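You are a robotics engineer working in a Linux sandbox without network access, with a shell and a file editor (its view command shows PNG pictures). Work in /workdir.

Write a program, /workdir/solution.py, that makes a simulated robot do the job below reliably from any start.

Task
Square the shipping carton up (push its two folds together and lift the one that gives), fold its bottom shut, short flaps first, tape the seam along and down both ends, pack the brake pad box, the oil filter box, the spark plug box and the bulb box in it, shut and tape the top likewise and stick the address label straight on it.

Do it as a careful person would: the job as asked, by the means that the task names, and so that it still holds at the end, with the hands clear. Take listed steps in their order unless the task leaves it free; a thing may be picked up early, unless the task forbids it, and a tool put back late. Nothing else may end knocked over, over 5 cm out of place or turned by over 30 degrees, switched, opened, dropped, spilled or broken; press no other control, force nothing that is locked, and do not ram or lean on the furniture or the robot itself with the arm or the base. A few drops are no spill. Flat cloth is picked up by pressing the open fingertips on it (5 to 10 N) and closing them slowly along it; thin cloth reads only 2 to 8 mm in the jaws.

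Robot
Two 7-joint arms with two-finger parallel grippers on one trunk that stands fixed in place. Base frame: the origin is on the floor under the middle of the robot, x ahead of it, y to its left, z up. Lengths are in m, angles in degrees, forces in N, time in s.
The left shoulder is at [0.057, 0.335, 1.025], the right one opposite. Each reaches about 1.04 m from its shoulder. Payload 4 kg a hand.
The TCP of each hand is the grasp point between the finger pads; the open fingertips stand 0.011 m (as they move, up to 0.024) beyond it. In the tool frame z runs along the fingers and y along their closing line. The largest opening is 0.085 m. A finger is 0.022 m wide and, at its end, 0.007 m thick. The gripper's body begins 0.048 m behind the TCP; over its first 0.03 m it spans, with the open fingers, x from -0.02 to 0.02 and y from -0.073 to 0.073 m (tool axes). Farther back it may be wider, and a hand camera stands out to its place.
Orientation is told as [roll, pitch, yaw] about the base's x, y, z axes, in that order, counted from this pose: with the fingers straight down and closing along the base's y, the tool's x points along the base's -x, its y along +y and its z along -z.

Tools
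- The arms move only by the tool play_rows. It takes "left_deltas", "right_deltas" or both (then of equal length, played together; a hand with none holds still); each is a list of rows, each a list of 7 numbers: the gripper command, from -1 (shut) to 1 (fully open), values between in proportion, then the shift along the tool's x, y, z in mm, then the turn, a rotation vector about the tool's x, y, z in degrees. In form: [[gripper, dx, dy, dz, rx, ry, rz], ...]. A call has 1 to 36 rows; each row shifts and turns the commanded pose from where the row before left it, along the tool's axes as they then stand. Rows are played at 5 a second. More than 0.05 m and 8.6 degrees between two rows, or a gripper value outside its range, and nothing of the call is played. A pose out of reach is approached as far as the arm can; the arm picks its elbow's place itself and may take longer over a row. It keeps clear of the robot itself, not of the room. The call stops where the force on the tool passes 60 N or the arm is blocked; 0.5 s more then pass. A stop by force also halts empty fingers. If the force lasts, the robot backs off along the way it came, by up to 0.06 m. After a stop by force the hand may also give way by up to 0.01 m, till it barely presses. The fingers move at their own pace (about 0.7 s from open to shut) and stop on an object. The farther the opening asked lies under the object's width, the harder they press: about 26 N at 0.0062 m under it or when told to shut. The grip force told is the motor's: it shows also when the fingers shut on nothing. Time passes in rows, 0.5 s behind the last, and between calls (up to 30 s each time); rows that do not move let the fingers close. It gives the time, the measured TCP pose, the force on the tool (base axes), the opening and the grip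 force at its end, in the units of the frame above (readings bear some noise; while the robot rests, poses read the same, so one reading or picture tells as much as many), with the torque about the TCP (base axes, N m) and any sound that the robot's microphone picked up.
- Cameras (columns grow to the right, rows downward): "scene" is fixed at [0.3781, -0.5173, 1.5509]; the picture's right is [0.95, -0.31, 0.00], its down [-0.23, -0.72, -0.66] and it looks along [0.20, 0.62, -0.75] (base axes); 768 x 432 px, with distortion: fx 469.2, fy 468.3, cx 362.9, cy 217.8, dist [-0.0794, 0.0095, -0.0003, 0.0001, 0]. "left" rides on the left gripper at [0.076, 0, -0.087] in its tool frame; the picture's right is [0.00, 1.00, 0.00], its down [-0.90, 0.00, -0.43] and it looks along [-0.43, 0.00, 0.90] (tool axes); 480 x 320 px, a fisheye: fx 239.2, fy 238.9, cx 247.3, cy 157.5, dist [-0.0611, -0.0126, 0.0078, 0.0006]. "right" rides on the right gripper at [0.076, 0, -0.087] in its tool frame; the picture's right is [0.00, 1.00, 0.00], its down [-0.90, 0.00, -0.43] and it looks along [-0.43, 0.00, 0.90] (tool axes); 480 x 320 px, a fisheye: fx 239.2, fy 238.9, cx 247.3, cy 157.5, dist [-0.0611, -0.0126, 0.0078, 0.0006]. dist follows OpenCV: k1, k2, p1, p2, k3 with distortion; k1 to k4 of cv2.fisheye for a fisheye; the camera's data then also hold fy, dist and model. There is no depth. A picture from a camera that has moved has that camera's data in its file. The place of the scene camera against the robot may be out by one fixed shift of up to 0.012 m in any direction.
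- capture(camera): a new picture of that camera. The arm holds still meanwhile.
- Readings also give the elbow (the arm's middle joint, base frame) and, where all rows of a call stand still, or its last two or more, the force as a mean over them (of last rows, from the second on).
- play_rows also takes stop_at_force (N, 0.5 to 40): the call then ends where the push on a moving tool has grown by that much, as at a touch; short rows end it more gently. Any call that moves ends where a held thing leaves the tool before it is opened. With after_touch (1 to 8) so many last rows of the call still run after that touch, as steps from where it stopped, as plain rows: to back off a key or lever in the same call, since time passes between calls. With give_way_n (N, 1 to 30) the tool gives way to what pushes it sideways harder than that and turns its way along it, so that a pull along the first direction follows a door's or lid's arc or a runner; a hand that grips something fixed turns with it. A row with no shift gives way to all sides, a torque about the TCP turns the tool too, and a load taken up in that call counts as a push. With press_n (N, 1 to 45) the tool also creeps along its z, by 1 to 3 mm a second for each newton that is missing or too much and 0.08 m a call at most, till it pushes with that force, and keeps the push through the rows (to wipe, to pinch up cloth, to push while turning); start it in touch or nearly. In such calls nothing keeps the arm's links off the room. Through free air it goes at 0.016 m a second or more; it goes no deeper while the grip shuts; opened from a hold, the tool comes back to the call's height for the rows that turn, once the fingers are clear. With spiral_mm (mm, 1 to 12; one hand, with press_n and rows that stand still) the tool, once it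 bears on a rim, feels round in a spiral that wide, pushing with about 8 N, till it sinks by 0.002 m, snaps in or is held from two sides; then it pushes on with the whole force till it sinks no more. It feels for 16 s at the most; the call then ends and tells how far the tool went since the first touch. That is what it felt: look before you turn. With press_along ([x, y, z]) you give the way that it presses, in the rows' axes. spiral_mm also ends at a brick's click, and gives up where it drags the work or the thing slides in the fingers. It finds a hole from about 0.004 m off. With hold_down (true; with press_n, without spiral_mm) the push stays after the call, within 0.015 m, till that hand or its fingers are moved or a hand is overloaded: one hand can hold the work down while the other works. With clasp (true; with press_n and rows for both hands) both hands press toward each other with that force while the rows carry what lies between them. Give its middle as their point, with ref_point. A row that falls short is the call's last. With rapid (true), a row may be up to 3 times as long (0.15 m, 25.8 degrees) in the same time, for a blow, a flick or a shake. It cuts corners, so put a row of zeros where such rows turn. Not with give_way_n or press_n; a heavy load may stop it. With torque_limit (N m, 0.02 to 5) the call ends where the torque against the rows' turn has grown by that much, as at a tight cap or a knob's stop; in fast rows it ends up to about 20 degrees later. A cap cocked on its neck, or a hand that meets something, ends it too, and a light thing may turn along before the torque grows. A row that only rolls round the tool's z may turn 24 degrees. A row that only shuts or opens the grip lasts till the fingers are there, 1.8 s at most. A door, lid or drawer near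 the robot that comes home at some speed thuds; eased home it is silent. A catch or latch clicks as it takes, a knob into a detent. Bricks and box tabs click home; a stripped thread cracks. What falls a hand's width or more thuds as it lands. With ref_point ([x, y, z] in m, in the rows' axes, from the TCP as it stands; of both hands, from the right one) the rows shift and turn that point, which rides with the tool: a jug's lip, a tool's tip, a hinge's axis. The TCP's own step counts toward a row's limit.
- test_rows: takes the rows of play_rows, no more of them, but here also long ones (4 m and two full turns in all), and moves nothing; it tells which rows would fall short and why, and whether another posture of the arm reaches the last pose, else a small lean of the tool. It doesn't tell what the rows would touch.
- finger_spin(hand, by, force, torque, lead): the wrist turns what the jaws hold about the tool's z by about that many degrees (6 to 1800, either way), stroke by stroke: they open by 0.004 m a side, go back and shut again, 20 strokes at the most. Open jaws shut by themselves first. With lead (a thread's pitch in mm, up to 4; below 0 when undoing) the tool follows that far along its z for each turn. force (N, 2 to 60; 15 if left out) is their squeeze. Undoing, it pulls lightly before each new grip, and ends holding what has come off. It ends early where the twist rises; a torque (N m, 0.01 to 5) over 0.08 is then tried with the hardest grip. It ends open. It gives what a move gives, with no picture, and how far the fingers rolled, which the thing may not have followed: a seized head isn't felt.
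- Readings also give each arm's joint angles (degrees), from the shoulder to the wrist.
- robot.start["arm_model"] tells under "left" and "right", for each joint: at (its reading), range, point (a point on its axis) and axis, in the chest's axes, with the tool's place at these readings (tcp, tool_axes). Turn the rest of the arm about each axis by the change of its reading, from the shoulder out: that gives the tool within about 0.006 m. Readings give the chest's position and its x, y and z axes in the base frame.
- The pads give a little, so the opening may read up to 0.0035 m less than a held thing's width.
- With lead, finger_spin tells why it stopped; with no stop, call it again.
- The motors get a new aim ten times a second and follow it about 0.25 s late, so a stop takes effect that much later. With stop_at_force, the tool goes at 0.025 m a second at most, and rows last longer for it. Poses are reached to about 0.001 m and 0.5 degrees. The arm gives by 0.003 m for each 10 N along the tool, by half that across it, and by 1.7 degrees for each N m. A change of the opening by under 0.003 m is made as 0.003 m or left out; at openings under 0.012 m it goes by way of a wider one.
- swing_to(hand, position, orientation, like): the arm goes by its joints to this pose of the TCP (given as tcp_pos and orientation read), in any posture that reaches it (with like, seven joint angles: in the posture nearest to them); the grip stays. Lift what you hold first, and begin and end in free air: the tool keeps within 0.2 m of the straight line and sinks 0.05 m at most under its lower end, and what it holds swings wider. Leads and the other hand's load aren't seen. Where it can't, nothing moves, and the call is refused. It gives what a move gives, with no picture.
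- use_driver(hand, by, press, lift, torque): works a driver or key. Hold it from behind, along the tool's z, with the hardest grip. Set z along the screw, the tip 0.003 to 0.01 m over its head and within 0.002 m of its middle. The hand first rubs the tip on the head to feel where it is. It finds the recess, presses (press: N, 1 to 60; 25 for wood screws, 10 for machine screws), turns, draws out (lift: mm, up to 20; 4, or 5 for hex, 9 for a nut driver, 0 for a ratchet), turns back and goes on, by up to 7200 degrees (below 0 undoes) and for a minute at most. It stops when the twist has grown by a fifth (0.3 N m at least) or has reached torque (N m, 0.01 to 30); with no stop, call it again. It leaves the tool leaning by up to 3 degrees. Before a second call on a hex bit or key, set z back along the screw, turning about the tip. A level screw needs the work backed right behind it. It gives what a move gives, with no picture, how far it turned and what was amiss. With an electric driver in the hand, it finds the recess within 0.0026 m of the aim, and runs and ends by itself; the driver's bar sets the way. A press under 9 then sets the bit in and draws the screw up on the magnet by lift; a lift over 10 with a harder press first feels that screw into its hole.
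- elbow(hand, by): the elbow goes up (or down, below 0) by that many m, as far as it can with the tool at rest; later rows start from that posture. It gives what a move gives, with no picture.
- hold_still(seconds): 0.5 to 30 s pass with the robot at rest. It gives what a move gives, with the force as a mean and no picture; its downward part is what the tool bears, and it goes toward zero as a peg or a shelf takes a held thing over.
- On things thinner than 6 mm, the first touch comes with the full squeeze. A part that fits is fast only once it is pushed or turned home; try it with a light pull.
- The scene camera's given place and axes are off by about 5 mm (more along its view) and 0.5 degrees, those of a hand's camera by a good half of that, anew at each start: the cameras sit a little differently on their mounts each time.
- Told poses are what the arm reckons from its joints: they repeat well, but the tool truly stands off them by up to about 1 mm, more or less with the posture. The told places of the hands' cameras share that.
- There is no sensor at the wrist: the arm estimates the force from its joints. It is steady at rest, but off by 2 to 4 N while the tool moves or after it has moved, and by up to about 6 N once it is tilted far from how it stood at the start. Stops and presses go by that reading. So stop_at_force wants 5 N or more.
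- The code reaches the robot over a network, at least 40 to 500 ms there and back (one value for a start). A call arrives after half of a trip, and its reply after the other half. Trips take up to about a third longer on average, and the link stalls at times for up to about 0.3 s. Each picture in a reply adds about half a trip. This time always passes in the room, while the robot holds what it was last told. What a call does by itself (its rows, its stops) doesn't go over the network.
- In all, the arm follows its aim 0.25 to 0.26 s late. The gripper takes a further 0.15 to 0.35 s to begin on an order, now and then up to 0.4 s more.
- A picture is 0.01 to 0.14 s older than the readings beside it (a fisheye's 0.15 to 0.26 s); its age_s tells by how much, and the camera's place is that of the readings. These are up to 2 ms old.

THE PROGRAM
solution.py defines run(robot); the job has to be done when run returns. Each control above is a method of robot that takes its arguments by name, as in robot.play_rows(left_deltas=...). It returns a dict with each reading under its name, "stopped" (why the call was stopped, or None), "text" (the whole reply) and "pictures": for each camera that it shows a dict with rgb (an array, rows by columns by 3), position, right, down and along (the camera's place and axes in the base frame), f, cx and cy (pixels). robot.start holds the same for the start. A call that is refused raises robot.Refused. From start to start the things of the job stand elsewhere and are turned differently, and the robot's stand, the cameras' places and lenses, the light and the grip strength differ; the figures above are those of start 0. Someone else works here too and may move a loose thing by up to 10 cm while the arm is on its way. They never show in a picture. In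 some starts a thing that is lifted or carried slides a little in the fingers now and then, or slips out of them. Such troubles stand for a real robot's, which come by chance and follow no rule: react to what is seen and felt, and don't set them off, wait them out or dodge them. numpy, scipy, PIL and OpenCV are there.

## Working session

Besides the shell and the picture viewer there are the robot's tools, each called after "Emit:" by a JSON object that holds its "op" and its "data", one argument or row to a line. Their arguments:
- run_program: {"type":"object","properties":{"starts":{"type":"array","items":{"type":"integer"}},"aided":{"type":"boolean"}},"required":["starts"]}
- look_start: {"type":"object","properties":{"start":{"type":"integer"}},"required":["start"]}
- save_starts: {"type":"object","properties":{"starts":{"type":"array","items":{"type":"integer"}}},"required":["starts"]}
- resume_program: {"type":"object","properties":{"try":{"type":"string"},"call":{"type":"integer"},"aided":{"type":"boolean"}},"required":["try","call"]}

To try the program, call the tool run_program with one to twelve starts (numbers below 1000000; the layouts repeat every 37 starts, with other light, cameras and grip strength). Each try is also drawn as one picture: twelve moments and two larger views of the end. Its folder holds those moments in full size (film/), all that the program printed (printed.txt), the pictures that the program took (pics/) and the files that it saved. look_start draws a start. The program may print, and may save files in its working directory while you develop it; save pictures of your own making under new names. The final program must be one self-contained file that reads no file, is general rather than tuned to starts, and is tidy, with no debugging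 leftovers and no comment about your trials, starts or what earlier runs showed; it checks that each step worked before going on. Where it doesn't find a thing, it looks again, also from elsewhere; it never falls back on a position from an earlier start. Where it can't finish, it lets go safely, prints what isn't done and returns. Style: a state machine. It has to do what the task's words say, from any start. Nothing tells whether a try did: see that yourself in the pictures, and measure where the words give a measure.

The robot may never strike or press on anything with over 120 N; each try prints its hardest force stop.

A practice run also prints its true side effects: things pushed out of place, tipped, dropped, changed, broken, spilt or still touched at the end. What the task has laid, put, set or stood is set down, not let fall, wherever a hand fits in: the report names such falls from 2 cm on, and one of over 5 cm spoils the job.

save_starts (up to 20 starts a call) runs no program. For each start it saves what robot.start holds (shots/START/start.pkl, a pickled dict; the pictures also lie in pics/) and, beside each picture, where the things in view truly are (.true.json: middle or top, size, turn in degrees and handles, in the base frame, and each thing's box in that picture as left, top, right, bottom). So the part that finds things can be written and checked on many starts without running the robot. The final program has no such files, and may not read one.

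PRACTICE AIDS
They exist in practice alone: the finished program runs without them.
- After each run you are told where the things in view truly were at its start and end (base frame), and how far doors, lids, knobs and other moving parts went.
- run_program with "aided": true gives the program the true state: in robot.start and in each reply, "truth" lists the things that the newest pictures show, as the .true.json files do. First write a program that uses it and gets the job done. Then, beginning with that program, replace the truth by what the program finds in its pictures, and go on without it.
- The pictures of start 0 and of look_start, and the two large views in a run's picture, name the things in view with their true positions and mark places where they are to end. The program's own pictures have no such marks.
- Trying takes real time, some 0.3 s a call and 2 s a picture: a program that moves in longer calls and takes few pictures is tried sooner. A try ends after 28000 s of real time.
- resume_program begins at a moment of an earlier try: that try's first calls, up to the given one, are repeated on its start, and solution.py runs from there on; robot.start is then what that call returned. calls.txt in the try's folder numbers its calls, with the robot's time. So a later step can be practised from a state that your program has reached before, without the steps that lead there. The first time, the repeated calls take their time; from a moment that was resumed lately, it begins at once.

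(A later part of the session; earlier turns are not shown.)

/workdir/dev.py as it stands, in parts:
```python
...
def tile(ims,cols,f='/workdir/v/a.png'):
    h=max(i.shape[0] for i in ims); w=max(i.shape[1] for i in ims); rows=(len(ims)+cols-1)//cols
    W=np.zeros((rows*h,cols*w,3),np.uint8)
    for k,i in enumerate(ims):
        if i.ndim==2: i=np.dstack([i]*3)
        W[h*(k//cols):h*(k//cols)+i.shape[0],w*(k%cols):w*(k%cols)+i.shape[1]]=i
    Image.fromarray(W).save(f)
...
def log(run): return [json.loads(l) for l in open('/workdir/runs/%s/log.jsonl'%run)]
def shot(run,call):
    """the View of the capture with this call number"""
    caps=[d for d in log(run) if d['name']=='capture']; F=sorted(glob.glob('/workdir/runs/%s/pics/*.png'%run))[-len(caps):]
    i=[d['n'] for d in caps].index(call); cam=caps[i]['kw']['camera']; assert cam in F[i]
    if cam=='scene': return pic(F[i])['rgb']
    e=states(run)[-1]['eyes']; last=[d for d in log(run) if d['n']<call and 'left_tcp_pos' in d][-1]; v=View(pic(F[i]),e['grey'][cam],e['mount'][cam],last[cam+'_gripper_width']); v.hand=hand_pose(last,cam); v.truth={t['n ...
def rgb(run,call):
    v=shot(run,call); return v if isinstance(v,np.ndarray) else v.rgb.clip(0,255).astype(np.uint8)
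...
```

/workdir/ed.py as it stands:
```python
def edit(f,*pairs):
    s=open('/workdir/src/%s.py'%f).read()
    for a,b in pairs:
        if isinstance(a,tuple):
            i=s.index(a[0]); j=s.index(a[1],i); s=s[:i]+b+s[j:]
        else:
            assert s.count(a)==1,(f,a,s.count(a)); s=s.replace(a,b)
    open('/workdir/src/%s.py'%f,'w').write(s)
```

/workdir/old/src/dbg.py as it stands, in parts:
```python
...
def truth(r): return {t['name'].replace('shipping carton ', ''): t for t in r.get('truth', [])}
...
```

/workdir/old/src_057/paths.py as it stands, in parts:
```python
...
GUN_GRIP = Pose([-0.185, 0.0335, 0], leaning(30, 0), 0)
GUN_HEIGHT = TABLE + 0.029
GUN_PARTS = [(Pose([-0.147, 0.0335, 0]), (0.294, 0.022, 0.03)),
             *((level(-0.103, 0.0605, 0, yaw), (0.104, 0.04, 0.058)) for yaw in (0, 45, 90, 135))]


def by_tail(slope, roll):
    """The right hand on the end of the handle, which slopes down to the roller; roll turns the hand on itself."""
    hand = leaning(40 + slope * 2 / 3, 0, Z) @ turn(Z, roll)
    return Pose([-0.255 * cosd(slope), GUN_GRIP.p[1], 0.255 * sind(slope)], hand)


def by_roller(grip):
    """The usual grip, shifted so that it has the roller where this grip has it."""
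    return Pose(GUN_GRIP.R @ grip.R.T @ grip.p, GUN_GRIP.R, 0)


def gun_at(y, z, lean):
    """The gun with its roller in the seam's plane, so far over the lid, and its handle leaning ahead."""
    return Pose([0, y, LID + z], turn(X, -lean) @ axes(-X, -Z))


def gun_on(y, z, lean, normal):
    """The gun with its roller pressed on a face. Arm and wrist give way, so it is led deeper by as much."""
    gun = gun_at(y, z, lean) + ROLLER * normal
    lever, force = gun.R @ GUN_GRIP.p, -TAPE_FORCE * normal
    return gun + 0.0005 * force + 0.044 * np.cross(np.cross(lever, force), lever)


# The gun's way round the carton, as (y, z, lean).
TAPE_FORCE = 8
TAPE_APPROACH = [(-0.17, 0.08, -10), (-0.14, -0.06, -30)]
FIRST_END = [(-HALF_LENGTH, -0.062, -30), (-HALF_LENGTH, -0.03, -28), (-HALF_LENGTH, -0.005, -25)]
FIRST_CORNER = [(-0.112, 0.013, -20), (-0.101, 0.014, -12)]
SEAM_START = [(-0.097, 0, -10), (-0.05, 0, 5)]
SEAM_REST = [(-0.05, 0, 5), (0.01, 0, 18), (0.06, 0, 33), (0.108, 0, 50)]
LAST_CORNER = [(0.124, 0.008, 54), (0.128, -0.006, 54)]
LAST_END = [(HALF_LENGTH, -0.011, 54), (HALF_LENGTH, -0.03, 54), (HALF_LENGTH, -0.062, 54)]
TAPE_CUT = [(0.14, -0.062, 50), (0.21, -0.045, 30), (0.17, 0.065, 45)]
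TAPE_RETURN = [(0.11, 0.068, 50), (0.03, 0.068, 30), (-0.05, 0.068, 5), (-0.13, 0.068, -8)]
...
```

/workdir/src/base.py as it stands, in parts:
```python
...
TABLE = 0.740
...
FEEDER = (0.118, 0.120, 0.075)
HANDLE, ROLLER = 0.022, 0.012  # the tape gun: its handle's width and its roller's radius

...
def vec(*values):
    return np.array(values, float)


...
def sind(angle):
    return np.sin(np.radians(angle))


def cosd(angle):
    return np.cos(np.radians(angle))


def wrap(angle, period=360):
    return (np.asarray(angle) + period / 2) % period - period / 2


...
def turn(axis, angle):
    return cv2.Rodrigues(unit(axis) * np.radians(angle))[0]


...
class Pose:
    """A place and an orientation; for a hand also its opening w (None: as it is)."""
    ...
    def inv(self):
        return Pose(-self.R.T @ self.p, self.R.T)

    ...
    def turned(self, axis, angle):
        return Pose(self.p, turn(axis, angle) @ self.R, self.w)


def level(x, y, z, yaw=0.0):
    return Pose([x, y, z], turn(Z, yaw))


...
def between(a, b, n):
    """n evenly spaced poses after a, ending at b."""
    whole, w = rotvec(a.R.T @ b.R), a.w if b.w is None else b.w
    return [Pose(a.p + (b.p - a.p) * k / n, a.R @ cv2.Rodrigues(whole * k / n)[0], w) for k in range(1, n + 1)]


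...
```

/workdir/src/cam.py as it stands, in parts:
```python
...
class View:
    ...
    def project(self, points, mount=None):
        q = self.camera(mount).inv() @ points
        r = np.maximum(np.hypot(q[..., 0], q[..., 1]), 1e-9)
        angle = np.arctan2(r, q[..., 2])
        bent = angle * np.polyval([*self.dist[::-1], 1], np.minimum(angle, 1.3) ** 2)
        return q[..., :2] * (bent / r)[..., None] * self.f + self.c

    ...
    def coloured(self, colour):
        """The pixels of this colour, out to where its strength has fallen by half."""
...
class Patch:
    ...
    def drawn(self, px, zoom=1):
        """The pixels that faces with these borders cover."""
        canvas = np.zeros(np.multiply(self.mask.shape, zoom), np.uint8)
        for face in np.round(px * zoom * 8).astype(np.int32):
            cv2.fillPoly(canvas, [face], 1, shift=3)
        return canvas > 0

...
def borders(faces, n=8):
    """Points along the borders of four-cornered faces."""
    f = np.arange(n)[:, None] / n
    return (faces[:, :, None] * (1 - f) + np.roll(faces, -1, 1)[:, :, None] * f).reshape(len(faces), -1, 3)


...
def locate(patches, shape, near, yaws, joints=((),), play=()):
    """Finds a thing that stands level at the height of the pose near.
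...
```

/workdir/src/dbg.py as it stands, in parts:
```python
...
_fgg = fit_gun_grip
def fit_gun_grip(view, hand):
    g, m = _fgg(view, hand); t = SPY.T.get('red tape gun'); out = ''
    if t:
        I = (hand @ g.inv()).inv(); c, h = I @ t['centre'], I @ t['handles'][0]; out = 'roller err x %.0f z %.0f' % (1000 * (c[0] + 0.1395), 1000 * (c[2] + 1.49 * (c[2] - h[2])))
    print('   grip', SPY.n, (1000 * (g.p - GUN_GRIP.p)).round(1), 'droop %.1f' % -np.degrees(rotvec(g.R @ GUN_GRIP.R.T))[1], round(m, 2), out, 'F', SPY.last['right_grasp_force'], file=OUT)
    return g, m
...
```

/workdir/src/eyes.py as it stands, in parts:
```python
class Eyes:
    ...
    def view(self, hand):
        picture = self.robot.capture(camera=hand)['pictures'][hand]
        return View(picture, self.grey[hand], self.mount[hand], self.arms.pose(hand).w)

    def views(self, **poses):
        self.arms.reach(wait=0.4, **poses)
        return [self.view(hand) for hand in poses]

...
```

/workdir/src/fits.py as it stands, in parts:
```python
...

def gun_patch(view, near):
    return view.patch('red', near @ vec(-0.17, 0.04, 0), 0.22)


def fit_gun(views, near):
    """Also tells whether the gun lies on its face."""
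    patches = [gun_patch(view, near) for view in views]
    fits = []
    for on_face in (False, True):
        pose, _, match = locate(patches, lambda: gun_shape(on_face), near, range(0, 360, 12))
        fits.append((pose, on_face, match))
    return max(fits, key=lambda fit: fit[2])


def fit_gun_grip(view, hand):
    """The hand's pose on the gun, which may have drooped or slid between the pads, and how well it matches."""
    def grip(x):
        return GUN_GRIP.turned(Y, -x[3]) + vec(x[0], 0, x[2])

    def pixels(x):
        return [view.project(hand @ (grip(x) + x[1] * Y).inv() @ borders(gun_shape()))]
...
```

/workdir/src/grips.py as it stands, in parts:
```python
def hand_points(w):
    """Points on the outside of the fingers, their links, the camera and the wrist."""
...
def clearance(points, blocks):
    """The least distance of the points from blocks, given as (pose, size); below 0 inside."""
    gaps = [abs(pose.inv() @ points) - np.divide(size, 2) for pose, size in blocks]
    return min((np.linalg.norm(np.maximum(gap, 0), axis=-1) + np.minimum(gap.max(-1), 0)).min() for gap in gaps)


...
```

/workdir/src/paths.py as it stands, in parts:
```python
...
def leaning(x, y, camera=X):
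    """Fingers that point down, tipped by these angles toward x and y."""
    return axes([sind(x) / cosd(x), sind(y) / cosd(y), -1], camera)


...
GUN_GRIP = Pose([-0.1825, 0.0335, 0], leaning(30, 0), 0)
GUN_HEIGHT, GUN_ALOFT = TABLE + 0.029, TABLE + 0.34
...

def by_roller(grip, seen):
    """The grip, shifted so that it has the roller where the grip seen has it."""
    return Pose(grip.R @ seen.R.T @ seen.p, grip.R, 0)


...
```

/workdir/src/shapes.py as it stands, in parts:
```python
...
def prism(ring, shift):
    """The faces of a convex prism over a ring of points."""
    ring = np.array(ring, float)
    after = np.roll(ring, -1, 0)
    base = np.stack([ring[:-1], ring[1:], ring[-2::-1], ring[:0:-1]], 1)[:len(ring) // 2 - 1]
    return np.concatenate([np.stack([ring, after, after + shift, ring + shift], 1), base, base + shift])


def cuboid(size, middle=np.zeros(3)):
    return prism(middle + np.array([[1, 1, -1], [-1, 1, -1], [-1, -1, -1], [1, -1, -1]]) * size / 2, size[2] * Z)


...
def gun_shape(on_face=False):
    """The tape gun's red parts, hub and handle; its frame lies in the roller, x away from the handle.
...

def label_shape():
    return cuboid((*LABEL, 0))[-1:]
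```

```bash
cd /workdir && cat > t.py <<'E'
from dev import *
ims=[]
for s in (1,9,13,17,32,36):
    run='069_start%d'%s
    for d in log(run):
        if d['name']=='capture' and d['kw']['camera']=='scene':
            ims.append(rgb(run,d['n'])[100:,200:])
tile(ims,3); print(len(ims))
E
python3 t.py
```

```text
8
```

View /workdir/v/a.png

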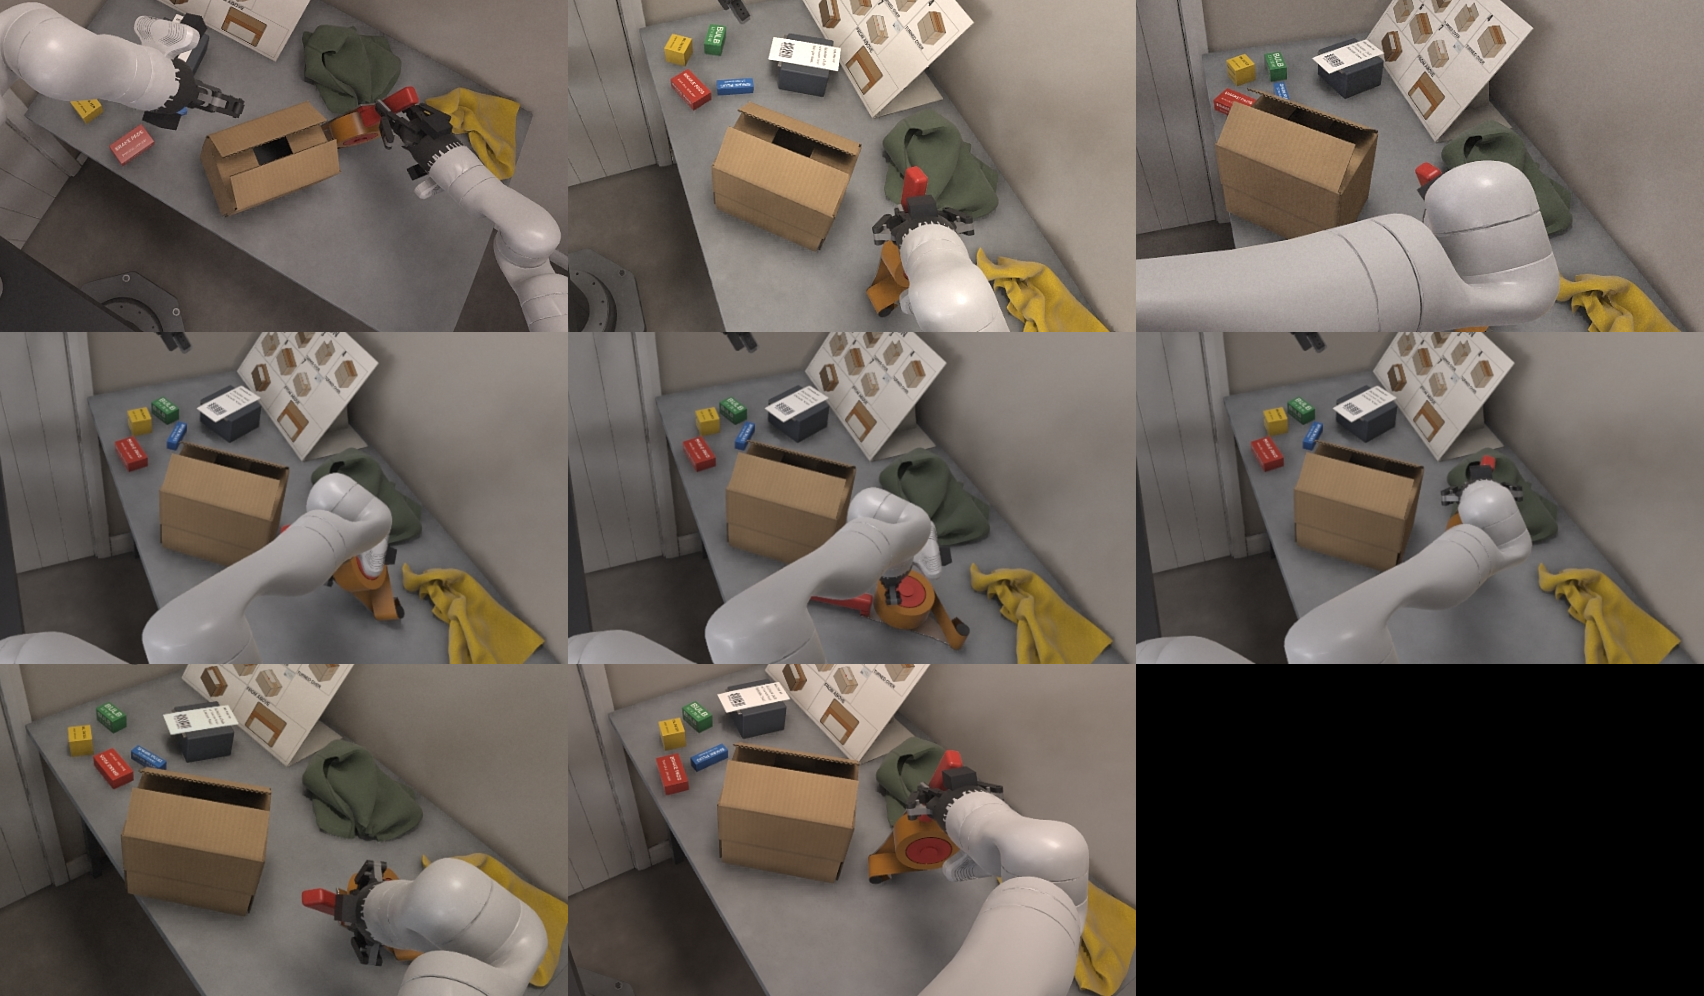

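```bash
cd /workdir && grep -H "gun slipped" runs/*/out.txt | cut -c1-190; ls -d runs/06[3-8]* | wc -l; grep -h "TROUBLE" runs/06[5-8]*/out.txt | sed 's/TROUBLE [0-9]* //; s/\[.*//' | sort | uniq -c | sort -rn
```

```text
runs/053_start11/out.txt:TROUBLE 125 the tape gun slipped out of the fingers [('put_gun_back', 1285), ('set_gun_down', 1147), ('come_down', 1070)]
runs/059_start16/out.txt:TROUBLE 477 the tape gun slipped out of the fingers [('take_gun', 1353), ('lift_gun', 1230), ('move', 313)]
runs/059_start16/out.txt:TROUBLE 514 the tape gun slipped out of the fingers [('take_gun', 1353), ('lift_gun', 1230), ('move', 313)]
runs/059_start16/out.txt:TROUBLE 535 the tape gun slipped out of the fingers [('tape', 1365), ('set_gun_down', 1240), ('come_down', 1130)]
runs/062_start27/out.txt:TROUBLE 98 the tape gun slipped out of the fingers [('take_gun', 1376), ('lift_gun', 1260), ('move', 316)]
runs/064_start29/out.txt:TROUBLE 327 the tape gun slipped out of the fingers [('take_gun', 1400), ('lift_gun', 1276), ('move', 317)]
runs/067_start39/out.txt:TROUBLE 100 the tape gun slipped out of the fingers [('take_gun', 1406), ('lift_gun', 1282), ('move', 323)]
runs/067_start39/out.txt:TROUBLE 375 the tape gun slipped out of the fingers [('put_gun_back', 1452), ('set_gun_down', 1292), ('come_down', 1162)]
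runs/067_start50/out.txt:TROUBLE 150 the tape gun slipped out of the fingers [('put_gun_back', 1452), ('set_gun_down', 1292), ('come_down', 1163)]
runs/068_start40/out.txt:TROUBLE 335 the tape gun slipped out of the fingers [('take_gun', 1429), ('move', 326), ('play', 345)]
42
      7 the work is out of the left arm's reach 
      7 the tape gun is not to be seen 
      6 the bulb box is not to be seen 
      4 the tape gun slipped out of the fingers 
      4 the spark plug box slipped out of the fingers 
      1 the work is out of the right arm's reach 
      1 the spark plug box is not where it was 
      1 the oil filter box is not where it was 
      1 the bulb box is not where it was 
      1 the brake pad box is not where it was 
      1 stopped in row 11 (right hand): the arm was blocked (forearm on the robot's body); the commanded pose is now the measured one 
      1 stopped (right hand): the held thing left the tool; the commanded pose is now the measured one 
```

```bash
cd /workdir && cat > t.py <<'E'
from dev import *
ims=[]
for s,cs in ((1,(83,96,98)),(9,(119,121)),(13,(108,118)),(17,(185,187)),(32,(106,108,129)),(36,(105,))):
    run='069_start%d'%s
    for c in cs: ims.append(rgb(run,c))
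tile(ims[:13],4)
E
python3 t.py
```

```text
(no output)
```

View /workdir/v/a.png

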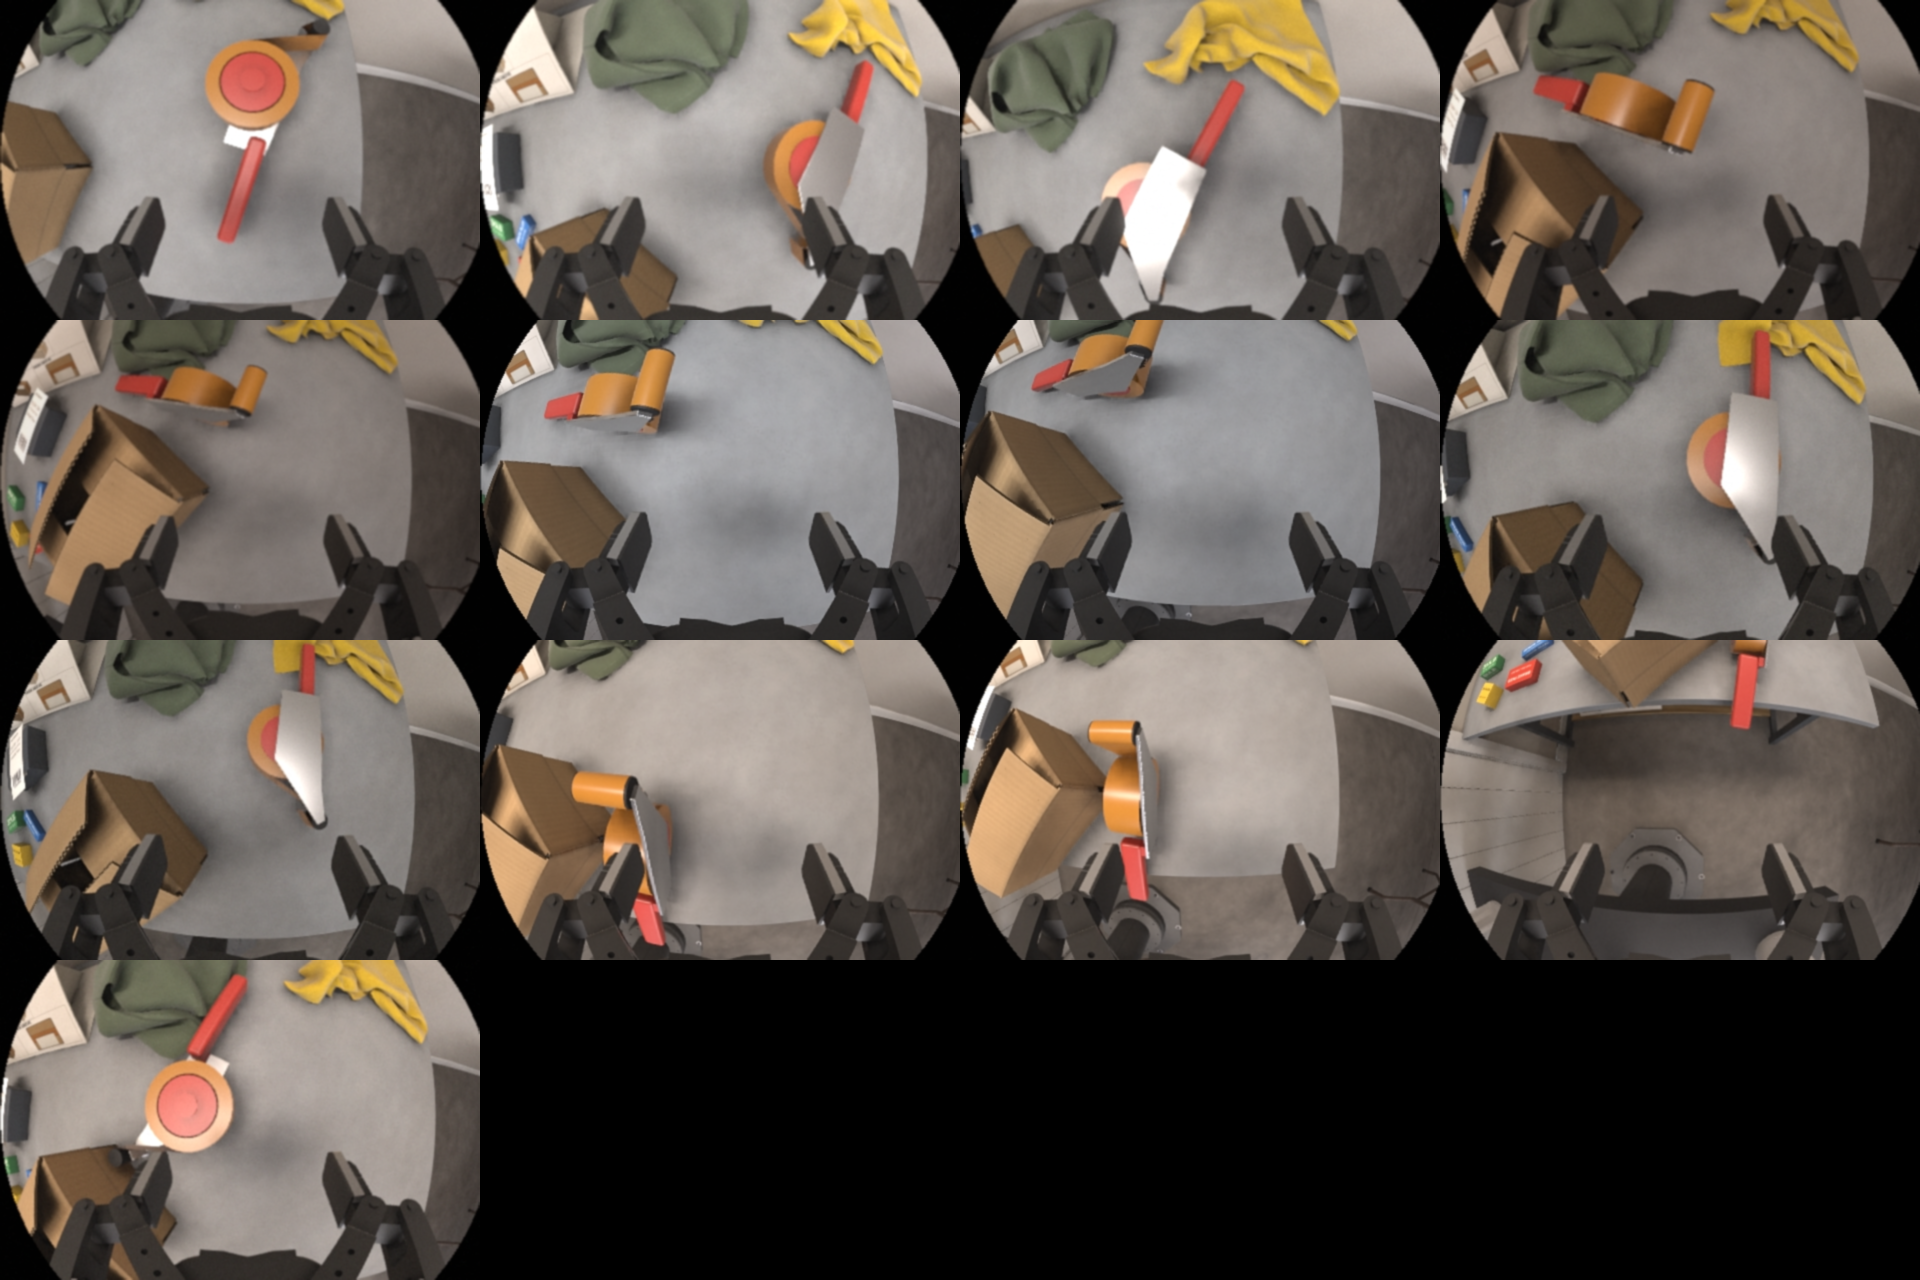

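```bash
cd /workdir && cp -r src old/src_069 && cat dry.py dryeyes.py && grep -n "gun_shape\|on_face\|by_tail\|GUN_ALOFT" src/*.py *.py | grep -v "^solution\|^t[0-9]*.py" | cut -c1-150
```

```text
import os; os.environ['OMP_NUM_THREADS']='1'
from dev import *
for _f in ('arms','eyes','job'): exec(open('/workdir/src/%s.py'%_f).read())
exec(open('/workdir/geo.py').read())
import inspect
LAY=json.load(open('layouts.json'))
class Fake:
    class Refused(Exception): pass
    def __init__(s,n):
        s.start=pickle.load(open('shots/%d/start.pkl'%n,'rb')); s.k={h:Kin(s.start,h) for h in SIDE}
        s.q={h:vec(*s.start[h+'_joint angles']) for h in SIDE}; s.t=0; s.log=[]
        s.P={h:Pose(s.start[h+'_tcp_pos'],Rot.from_euler('xyz',s.start[h+'_orientation'],degrees=True).as_matrix()@FINGERS_DOWN,OPEN) for h in SIDE}
    def rep(s):
        r={'stopped':None,'text':'','clock':s.t}
        for h in SIDE:
            r[h+'_tcp_pos']=s.P[h].p; r[h+'_orientation']=Rot.from_matrix(s.P[h].R@FINGERS_DOWN.T).as_euler('xyz',degrees=True); r[h+'_gripper_width']=s.P[h].w; r[h+'_joint angles']=s.q[h]; r[h+'_force']=[0,0,0]; r[h+'_grasp_force']=20
        return r
    def tag(s):
        f=inspect.currentframe(); t=[]
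        while f:
            if isinstance(f.f_locals.get('self'),(Job,Eyes)) and f.f_code.co_name not in('both','come_down','go_up'): t.append('%s:%d'%(f.f_code.co_name,f.f_lineno) if isinstance(f.f_locals.get('self'),Job) else 'look')
            f=f.f_back
        return ('T' if s.job.upright else 'B')+'/'.join(dict.fromkeys(t[::-1]))
    def play_rows(s,left_deltas=None,right_deltas=None,**kw):
        tag=s.tag()
        for i in range(len(left_deltas or right_deltas)):
            for h,d in zip(SIDE,(left_deltas,right_deltas)):
                if d:
                    r=d[i]; assert np.linalg.norm(r[1:4])<=50 and np.linalg.norm(r[4:])<=8.6
                    s.P[h]=s.P[h]@Pose(vec(*r[1:4])/1000,cv2.Rodrigues(np.radians(r[4:]))[0],(r[0]+1)*OPEN/2)
                    q=s.k[h].ik(s.P[h],s.q[h])
                    if q is None: raise Trouble('fake: out of reach')
                    s.q[h]=q
            s.t+=0.2; s.log.append((tag,dict(s.q),dict(s.P),False,s.ctx()))
        s.t+=0.8; return s.rep()
    def swing_to(s,hand,position,orientation,like):
        q0=s.q[hand]; tag=s.tag(); n=int(abs(like-q0).max()/8)+2; w=s.P[hand].w
        s.swings.append('%s.%s%d'%(tag.split(':')[0],hand[0],abs(like-q0).max()))
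        for q in np.linspace(q0,like,n):
            s.q[hand]=q; s.P[hand]=s.k[hand].fk(q)[0].jaws(w); s.t+=0.2; s.log.append((tag,dict(s.q),dict(s.P),hand,s.ctx()))
        return s.rep()
    def ctx(s):
        f=inspect.currentframe(); free=False
        while f: free|=f.f_code.co_name=='reach'; f=f.f_back
        return s.job.carton,dict(s.job.arms.holding),free,getattr(s.job.eyes,'form',None)
    def hold_still(s,seconds): s.t+=seconds; return s.rep()
exec(open('dryeyes.py').read())
def dry(n,verbose=False):
    global N; N=str(n); r=Fake(n); r.swings=[]; job=r.job=Job(r); st=job.survey; err=''
    try:
        seq=[]
        while st:
            seq.append(st.__name__); st=st()
            if len(seq)>60: raise Trouble(seq[-5:])
    except Trouble as e:
        import traceback; err='FAIL %s %s %s'%(job.upright,[(f.name,f.lineno) for f in traceback.extract_tb(e.__traceback__)][1:4],e)
    W={}; r.k=job.arms.kin
    for tag,q,P,sw,(C,hold,free,form) in r.log:
        A={h:armpts(r.k[h],q[h]) for h in SIDE}; A2={h:np.vstack([A[h],np.linspace(P[h].back(0.15).p,P[h].back(0.05).p,5)]) for h in SIDE}
        d=cKDTree(A2['left']).query(A2['right'])[0].min()
        w=W.setdefault(tag,dict(sl=0,sr=0,aa=9,wall=9,hh=999,sw=9)); w['q']=q
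        w['sl']=max(w['sl'],r.k['left'].strain([q['left']])); w['sr']=max(w['sr'],r.k['right'].strain([q['right']])); w['aa']=min(w['aa'],d)
        w['wall']=min(w['wall'],LAY[N]['wall']-max(A['left'][:,1].max()+0.05,(P['left']@hand_points(P['left'].w))[:,1].max()))
        if d<0.2: w['hh']=min(w['hh'],gap(hp(P['left'])[::3],hp(P['right'])[::3]))
        if hold.get('right'): w['hh']=min(w['hh'],gap(P['right']@GUN_GRIP.inv()@GUNPTS[::3],hp(P['left'])[::3]),gap(P['right']@GUN_GRIP.inv()@GUNPTS[::3],A['left'])-48)
        if free and form is not None:
            for h in SIDE:
                if last[h] is P[h]: continue
                pts=np.vstack([hp(P[h])[::7],A[h]-0.045*Z])
                if hold.get(h)=='tape gun': pts=np.vstack([pts,P[h]@GUN_GRIP.inv()@GUNPTS[::5]])
                top=(C@form)[...,2].max()
                w['sw']=min(w['sw'],clearance(pts,[(C.at_height(top-0.2),(0.157 if C.p[2]>0.75 else 0.25,0.227,0.4)),(level(job.edge+0.5,0,0.315),(1,2,1))]))
        last=P
    print('== %d t=%.0f %s swings %s'%(n,r.t,err,len(r.swings)))
    for i,(tag,w) in enumerate(W.items()):
        if verbose or (i and (w['sl']>6 or w['sr']>6 or w['aa']<0.118 or w['wall']<0.015 or w['hh']<12 or w['sw']<0.02 and 'check_tape' not in tag)):
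            print('   %-28s str %.1f %.1f aa %.3f hh %3.0f wall %.3f sw %.3f'%(tag,w['sl'],w['sr'],w['aa'],w['hh'],w['wall'],w['sw']),*([np.round(w['q'][h]).astype(int).tolist() for h in SIDE] if verbose else []))
    return r
if __name__=='__main__':
    for a in sys.argv[1:]: dry(int(a.strip('v')),'v' in a); sys.stdout.flush()
class Dummy:
    def patch(self,*a): return None
gun_patch=box_patch=label_patch=lambda *a: None
def _grasp(self,hand,name,w,width): self.move(**{hand:self.aim[hand].jaws(w)}); self.holding[hand]=self.last=name
Arms.grasp=_grasp
_pause=Arms.pause
def pause(self,s): _pause(self,s); e=self.robot.job.eyes; e.shear=90; e.flaps=(50,90,50,90) if s<10 else (0,0,0,0)
Arms.pause=pause
class Eyes(Eyes):
    shear=2; was=False
    def view(self,h): return Dummy()
    def expect(self,*a): pass
    def survey(self):
        L=LAY[N]; C=level(*L['flat']); flat=level(L['edge']+0.16,C.p[1],TABLE)
        for q in (False,True): self.views(**{hand: surveying(side, flat.p, q) for hand, side in SIDE.items()})
        return L['edge'],C,level(*L['gun']),level(*L['label']),{k:(level(*v),BOXES[k][1]) for k,v in L['boxes'].items()}
    def find(self,what,near,stations,fit):
        if self.robot.job.upright!=self.was: self.was=True; self.flaps=(0,0,0,0)
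        if fit is fit_lying: self.form=lying_shape(self.shear)
        if fit is fit_standing: self.form=carton_shape(self.flaps)
        self.views(**stations(near))
        if getattr(fit,'func',0) is fit_rolled:
            self.form=carton_shape(); return near,{0.79:0,0.86:180}.get(round(near.p[2],2),90)
        return near,([self.shear] if fit is fit_lying else self.flaps if fit is fit_standing else BOXES[what][1] if what in BOXES else False)
    def gun_grip(self): self.flaps=(90,)*4; return GUN_GRIP.turned(Y,-float(os.environ.get('DROOP',0)))
    def taped(self,carton): self.views(**{hand: carton @ facing_end(side) for hand, side in SIDE.items()}); return 1

    def contents(self,carton):
        self.views(**{hand: viewing(side, carton.p) for hand, side in SIDE.items()}); return [self.arms.last]
free_end=lambda *a: 0
_fb=Job.free_box
def free_box(self):
    n,(_,_,a,b)=self.best_way(box_drags,(Pose([self.edge - 0.5, 0, TABLE]), (1, 4, 0.024))); r=_fb(self); self.boxes[n]=(self.boxes[n][0]+(b.p-a.p),self.boxes[n][1]); return r
Job.free_box=free_box
src/fits.py:50:    for on_face in (False, True):
src/fits.py:51:        pose, _, match = locate(patches, lambda: gun_shape(on_face), near, range(0, 360, 12))
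src/fits.py:52:        fits.append((pose, on_face, match))
src/fits.py:62:        return [view.project(hand @ (grip(x) + x[1] * Y).inv() @ borders(gun_shape()))]
src/job.py:11:        self.boxes, self.shear, self.skewed, self.upright, self.on_face = {}, 0, 0, False, False
src/job.py:39:        self.lane = (rightmost(self.blocks()) + (self.gun @ gun_shape())[..., 1].max() + 0.017) / 2
src/job.py:145:        self.eyes.expect('tape gun', gun_patch(self.eyes.view('right'), self.gun), self.gun @ gun_shape(self.on_face))
src/job.py:152:        aloft = (self.gun @ by_tail(0, 0)).at_height(GUN_ALOFT)
src/job.py:153:        self.lift_gun(by_tail(0, 0) + -0.004 * Z, [aloft])
src/job.py:156:        way = [gun @ by_tail(slope, 180) for slope in range(60, -1, -10)]
src/job.py:157:        self.come_down(GUN_ALOFT, right=way)
src/job.py:276:        self.gun, self.on_face = self.eyes.gun(self.gun)
src/job.py:324:        self.gun, self.on_face = self.eyes.gun(under_hand.at_height(GUN_HEIGHT))
src/job.py:325:        if self.on_face:
src/paths.py:112:GUN_HEIGHT, GUN_ALOFT = TABLE + 0.029, TABLE + 0.34
src/paths.py:124:def by_tail(slope, roll):
src/shapes.py:42:def gun_shape(on_face=False):
src/shapes.py:47:    y, arc, front = (0.007, np.linspace(-156, -24, 8), -0.18) if on_face else (0.06, range(0, 360, 20), -0.1627)
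src/shapes.py:49:    handle = cuboid((front + 0.2947, HANDLE, 0.030), vec((front - 0.2947) / 2, 0.0335, -0.008 * on_face))
e1.py:2:edit('job',(("        self.arms.move(right=grip + 0.05 * Z, speed=0.05)\n","            self.gun = level(0.84"),'''        if on_face:
x.py:2:    g = Eyes.gun; gs = gun_shape; e = Eyes.expect
```

```bash
cd /workdir && cat > e1.py <<'E'
from ed import *
edit('paths',(('GUN_HEIGHT, GUN_ALOFT','def by_roller'),'''GUN_HEIGHT = TABLE + 0.029
GUN_PARTS = [(Pose([0, 0, 0]), (0.024, 0.024, 0.058)), (Pose([-0.147, 0.0335, 0]), (0.294, *HANDLE)),
             *((level(-0.103, 0.0605, 0, yaw), (0.102, 0.04, 0.058)) for yaw in (0, 45, 90, 135))]
ON_BACK, ON_EDGE, ON_FACE = 0, -90, -180  # the ways the gun can rest, as its roll about the handle


def gun_body(gun, parts=slice(None)):
    return np.concatenate([gun @ part @ cuboid(size) for part, size in GUN_PARTS[parts]])


def resting(place, roll):
    """The gun on the table, rolled about its handle from how it lies on its back at this place."""
    slope = {ON_EDGE: 21, ON_FACE: 3}.get(roll, 0)
    gun = place @ Pose(GUN_GRIP.p, turn(Y, -slope) @ turn(X, roll)) @ Pose(-GUN_GRIP.p)
    return gun + (TABLE - gun_body(gun)[..., 2].min()) * Z


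def low_way(start, end, grip):
    """The hand's way between two poses that keeps the gun close over the table, from where it cannot fall far."""
    return [hand + (TABLE + 0.04 - gun_body(hand @ grip.inv())[..., 2].min()) * Z
            for hand in (start, *between(start, end, 8))]


def gun_moves(place, rest, home, blocks):
    """The ways to bring a fallen gun home, or nearer to how it lay there, each as (merit, the hand's path)."""
    gun = resting(place, rest)
    for lean, camera, share, detour in product((30, 0, -25), (X, -X), (1, 0.5, 0), (0, 0.1)):
        start = Pose(gun @ (GUN_GRIP.p - 0.006 * X), place.R @ leaning(lean, 0, camera), 0)
        if clearance(start @ hand_points(0.06), [(gun @ part, size) for part, size in GUN_PARTS]) > 0.004:
            grip, goal = gun.inv() @ start, home.turned(Z, (1 - share) * wrap(place.yaw - home.yaw))
            roll = {ON_EDGE: -25, ON_FACE: -100}.get(rest, 0) if share == 1 else rest  # it tips the rest of the way
            end = resting(goal + (home.R - goal.R) @ GUN_GRIP.p, roll) @ grip
            way = [hand + -detour * sind(22.5 * i) * Y for i, hand in enumerate(low_way(start, end, grip))]
            room = np.mean([min(0.02, clearance(borders(gun_body(hand @ grip.inv())), blocks)) for hand in way])
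            yield share + 50 * room - detour / 2 + lean / 300 + camera[0] / 50, [start, *way, end]


'''))
edit('base',("HANDLE, ROLLER = 0.022, 0.012  # the tape gun: its handle's width and its roller's radius","HANDLE, ROLLER = (0.022, 0.030), 0.012  # the tape gun: its handle's width and height, and its roller's radius"))
edit('shapes',(('def gun_shape','def label_shape'),'''def gun_shape(side=1):
    """The tape gun's red parts, hub and handle; its frame lies in the roller, x away from the handle.

    From side 1 all of them show, from side -1 a plate hides some of both, and edge-on (0) the hub is hidden.
    """
    arc, front = (np.linspace(24, 156, 8), -0.18) if side < 0 else (range(0, 360, 20), -0.1627)
    hub = prism([[-0.1045 + 0.0357 * cosd(a), 0.06 + 0.0357 * sind(a), 0.0256 * side] for a in arc], 0.002 * side * Z)
    handle = cuboid((front + 0.2947, *HANDLE), vec((front - 0.2947) / 2, 0.0335, 0))
    return np.concatenate([hub, handle]) if side else handle


'''))
edit('fits',(('def gun_patch','def fit_gun_grip'),'''def gun_patch(view, near):
    return view.patch('red', near @ GUN_GRIP.p, 0.3)


def fit_gun(views, near):
    """Also tells how the gun rests. Where little but the handle shows, the roll of tape tells its ends apart."""
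    patch, brown, fits = gun_patch(views[0], near), views[0].coloured('brown'), []
    sights = (ON_BACK, 1), (ON_FACE, -1), (ON_EDGE, 0), (ON_EDGE, 1), (ON_EDGE, -1)
    for (rest, side), half in product(sights, (0, 180)):
        faces = resting(level(0, 0, 0), rest) @ gun_shape(side) - GUN_HEIGHT * Z
        place, _, match = locate([patch], lambda: faces, near.turned(Z, half), range(-84, 85, 12))
        roll = patch.drawn(patch.view.project(gun_body(resting(place, rest), slice(2, None)))) & patch.view.clear
        fits.append((place, rest, match * min(1, 3 * (roll & (brown | patch.mask)).sum() / (roll.sum() + 1))))
        if DBG: print('    ', rest, side, half, place.p[:2], round(place.yaw), round(match, 2), round((roll & (brown | patch.mask)).sum() / (roll.sum() + 1), 2))
        if rest == ON_BACK and match > 0.8:
            break
    return max(fits, key=lambda fit: fit[2])


'''))
E
python3 e1.py; cat > t18.py <<'E'
from dev import *
import dev
dev.DBG=len(sys.argv)>1
for s,cs in ((1,(83,96,98)),(9,(119,121,123)),(13,(108,110,118)),(17,(185,187)),(32,(106,108)),(36,(105,))):
    run='069_start%d'%s
    for c in cs:
        if dev.DBG and str(c) not in sys.argv: continue
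        v=shot(run,c); t=v.truth['red tape gun']; near=level(*(v.told.p[:2]+vec(0.19,-0.04)),GUN_HEIGHT); t0=time.time()
        p,r,m=fit_gun([v],near); g=resting(p,r)
        print(s,c,r,round(m,2),'yaw %.0f / %.0f tilt %d'%(p.yaw,t['yaw'],t['tilt']),'handle err',(1000*(g@vec(-0.2345,0.0335,0)-t['handles'][0])).round(),'%.1fs'%(time.time()-t0))
E
python3 t18.py
```

```text
1 83 0 0.89 yaw -18 / -18 tilt 0 handle err [-1. -1.  0.] 0.2s
1 96 -180 0.67 yaw 152 / 152 tilt 175 handle err [-0. -1.  4.] 1.3s
1 98 -180 0.46 yaw 151 / 152 tilt 174 handle err [0. 1. 4.] 1.3s
9 119 -90 0.61 yaw -109 / -110 tilt 90 handle err [1. 3. 1.] 1.4s
9 121 -90 0.67 yaw -111 / -110 tilt 90 handle err [1. 2. 1.] 1.4s
9 123 -90 0.6 yaw -109 / -110 tilt 90 handle err [0. 1. 1.] 1.3s
13 108 -90 0.53 yaw -100 / -99 tilt 90 handle err [ 3. 11.  1.] 1.3s
13 110 0 0.0 yaw 0 / -99 tilt 90 handle err [-209. -276.   -3.] 0.5s
13 118 -90 0.04 yaw -98 / -99 tilt 90 handle err [-1. -1.  1.] 1.3s
17 185 -180 0.66 yaw 171 / 173 tilt 180 handle err [-3. -2. -4.] 1.4s
17 187 -180 0.65 yaw 172 / 173 tilt 180 handle err [-3. -2. -4.] 1.2s
32 106 -180 0.01 yaw 24 / -6 tilt 90 handle err [-101.  -24.    9.] 0.5s
32 108 -90 0.53 yaw -3 / -6 tilt 90 handle err [14. -4. 17.] 1.4s
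36 105 0 0.92 yaw 154 / 153 tilt 0 handle err [ 0. -1.  0.] 0.3s
```

```bash
cd /workdir && python3 t18.py 98 108 118 119 106; cat > t.py <<'E'
from dev import *
ims=[]
for s,c in ((1,98),(9,119),(13,108),(13,110),(13,118),(32,106),(32,108),(17,185)):
    v=shot('069_start%d'%s,c); t=v.truth['red tape gun']; im=v.rgb.clip(0,255).astype(np.uint8); m=im.copy(); m[v.coloured('red')]=(255,0,255); m[v.coloured('brown')]=(0,255,0); m[~v.clear]//=3
    x,y=np.clip(v.project(vec(*t['centre'])).astype(int),(120,110),(360,210))
    ims+=[cv2.resize(i[y-110:y+110,x-120:x+120],None,fx=1.6,fy=1.6) for i in (im,m)]
tile(ims,4)
E
python3 t.py
```

```text
     0 1 0 [ 0.8792 -0.5327] -53 0.04 0.21
     0 1 180 [ 0.8304 -0.2718] 124 0.04 0.2
     -180 -1 0 [ 0.9731 -0.4511] -28 0.15 0.19
     -180 -1 180 [ 0.6625 -0.2638] 151 0.82 0.19
     -90 0 0 [ 1.0542 -0.5321] -25 0.2 0.0
     -90 0 180 [ 0.6695 -0.2907] 156 0.17 0.01
     -90 1 0 [ 0.8923 -0.5248] -45 0.06 0.23
     -90 1 180 [ 0.8183 -0.2267] 111 0.07 0.14
     -90 -1 0 [ 0.9482 -0.4727] -26 0.02 0.25
     -90 -1 180 [ 0.688  -0.2373] 145 0.27 0.15
1 98 -180 0.46 yaw 151 / 152 tilt 174 handle err [0. 1. 4.] 1.4s
     0 1 0 [0.8876 0.0065] 75 0.05 0.33
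     0 1 180 [ 0.6901 -0.1446] -134 0.1 0.48
     -180 -1 0 [0.7836 0.0233] 103 0.05 0.34
     -180 -1 180 [0.7673 0.0213] 112 0.05 0.33
     -90 0 0 [0.9088 0.1506] 77 0.31 0.14
     -90 0 180 [ 0.7159 -0.2814] -109 0.61 0.81
     -90 1 0 [ 0.9074 -0.0306] 74 0.03 0.2
     -90 1 180 [ 0.9073 -0.0301] 74 0.03 0.2
     -90 -1 0 [0.8929 0.0372] 69 0.05 0.22
     -90 -1 180 [0.8862 0.051 ] 75 0.07 0.19
9 119 -90 0.61 yaw -109 / -110 tilt 90 handle err [1. 3. 1.] 1.3s
     0 1 0 [ 0.9513 -0.0748] 30 0.05 0.4
     0 1 180 [ 0.72   -0.1355] -121 0.09 0.39
     -180 -1 0 [0.7584 0.0259] 123 0.05 0.28
     -180 -1 180 [0.7575 0.0253] 123 0.05 0.27
     -90 0 0 [ 0.7629 -0.2601] -100 0.53 0.61
     -90 0 180 [ 0.7614 -0.2628] -100 0.45 0.61
     -90 1 0 [0.8593 0.0428] 104 0.09 0.29
     -90 1 180 [0.859  0.0419] 104 0.09 0.3
     -90 -1 0 [0.8792 0.084 ] 82 0.04 0.18
     -90 -1 180 [0.8791 0.0843] 83 0.04 0.18
13 108 -90 0.53 yaw -100 / -99 tilt 90 handle err [ 3. 11.  1.] 1.4s
     0 1 0 [ 0.919  -0.2442] 7 0.0 0.27
     0 1 180 [ 0.7188 -0.1176] 167 0.01 0.24
     -180 -1 0 [ 0.7234 -0.0915] 105 0.01 0.05
     -180 -1 180 [ 0.7232 -0.0913] 105 0.01 0.05
     -90 0 0 [ 0.6426 -0.3024] -131 0.01 0.05
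     -90 0 180 [ 0.6414 -0.3018] -131 0.01 0.04
     -90 1 0 [ 0.8819 -0.1072] 67 0.0 0.46
     -90 1 180 [ 0.8645 -0.0885] 80 0.01 0.45
     -90 -1 0 [ 0.7662 -0.2747] -99 0.04 0.46
     -90 -1 180 [ 0.7669 -0.2747] -98 0.04 0.46
13 118 -90 0.04 yaw -98 / -99 tilt 90 handle err [-1. -1.  1.] 1.4s
     0 1 0 [ 0.6775 -0.2562] 24 0.0 0.01
     0 1 180 [ 0.4272 -0.2381] -152 0.0 0.01
     -180 -1 0 [ 0.6632 -0.2058] 24 0.5 0.01
     -180 -1 180 [ 0.4899 -0.4462] -96 0.0 0.0
     -90 0 0 [ 0.7361 -0.2104] 24 0.0 0.98
     -90 0 180 [ 0.4838 -0.473 ] -96 0.0 0.0
     -90 1 0 [ 0.7037 -0.1926] 36 0.0 0.0
     -90 1 180 [ 0.4441 -0.4479] -108 0.0 0.0
     -90 -1 0 [ 0.7257 -0.2156] 24 0.0 0.95
     -90 -1 180 [ 0.4963 -0.4478] -96 0.0 0.0
32 106 -180 0.01 yaw 24 / -6 tilt 90 handle err [-101.  -24.    9.] 0.6s
     0 1 0 [ 0.4635 -0.3427] -94 0.5 0.22
     0 1 180 [ 0.3023 -0.2479] -173 0.4 0.0
     -180 -1 0 [ 0.6195 -0.3017] -30 0.41 0.22
     -180 -1 180 [ 0.3154 -0.233 ] -176 0.66 0.0
     -90 0 0 [ 0.7788 -0.2951] -3 0.53 0.57
     -90 0 180 [ 0.5071 -0.4364] -85 0.47 0.0
     -90 1 0 [ 0.6743 -0.3151] 5 0.13 0.13
     -90 1 180 [ 0.2301 -0.2615] -171 0.13 0.0
     -90 -1 0 [ 0.6693 -0.2651] 4 0.23 0.64
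     -90 -1 180 [ 0.3204 -0.2422] -173 0.36 0.0
32 108 -90 0.53 yaw -3 / -6 tilt 90 handle err [14. -4. 17.] 1.4s
```

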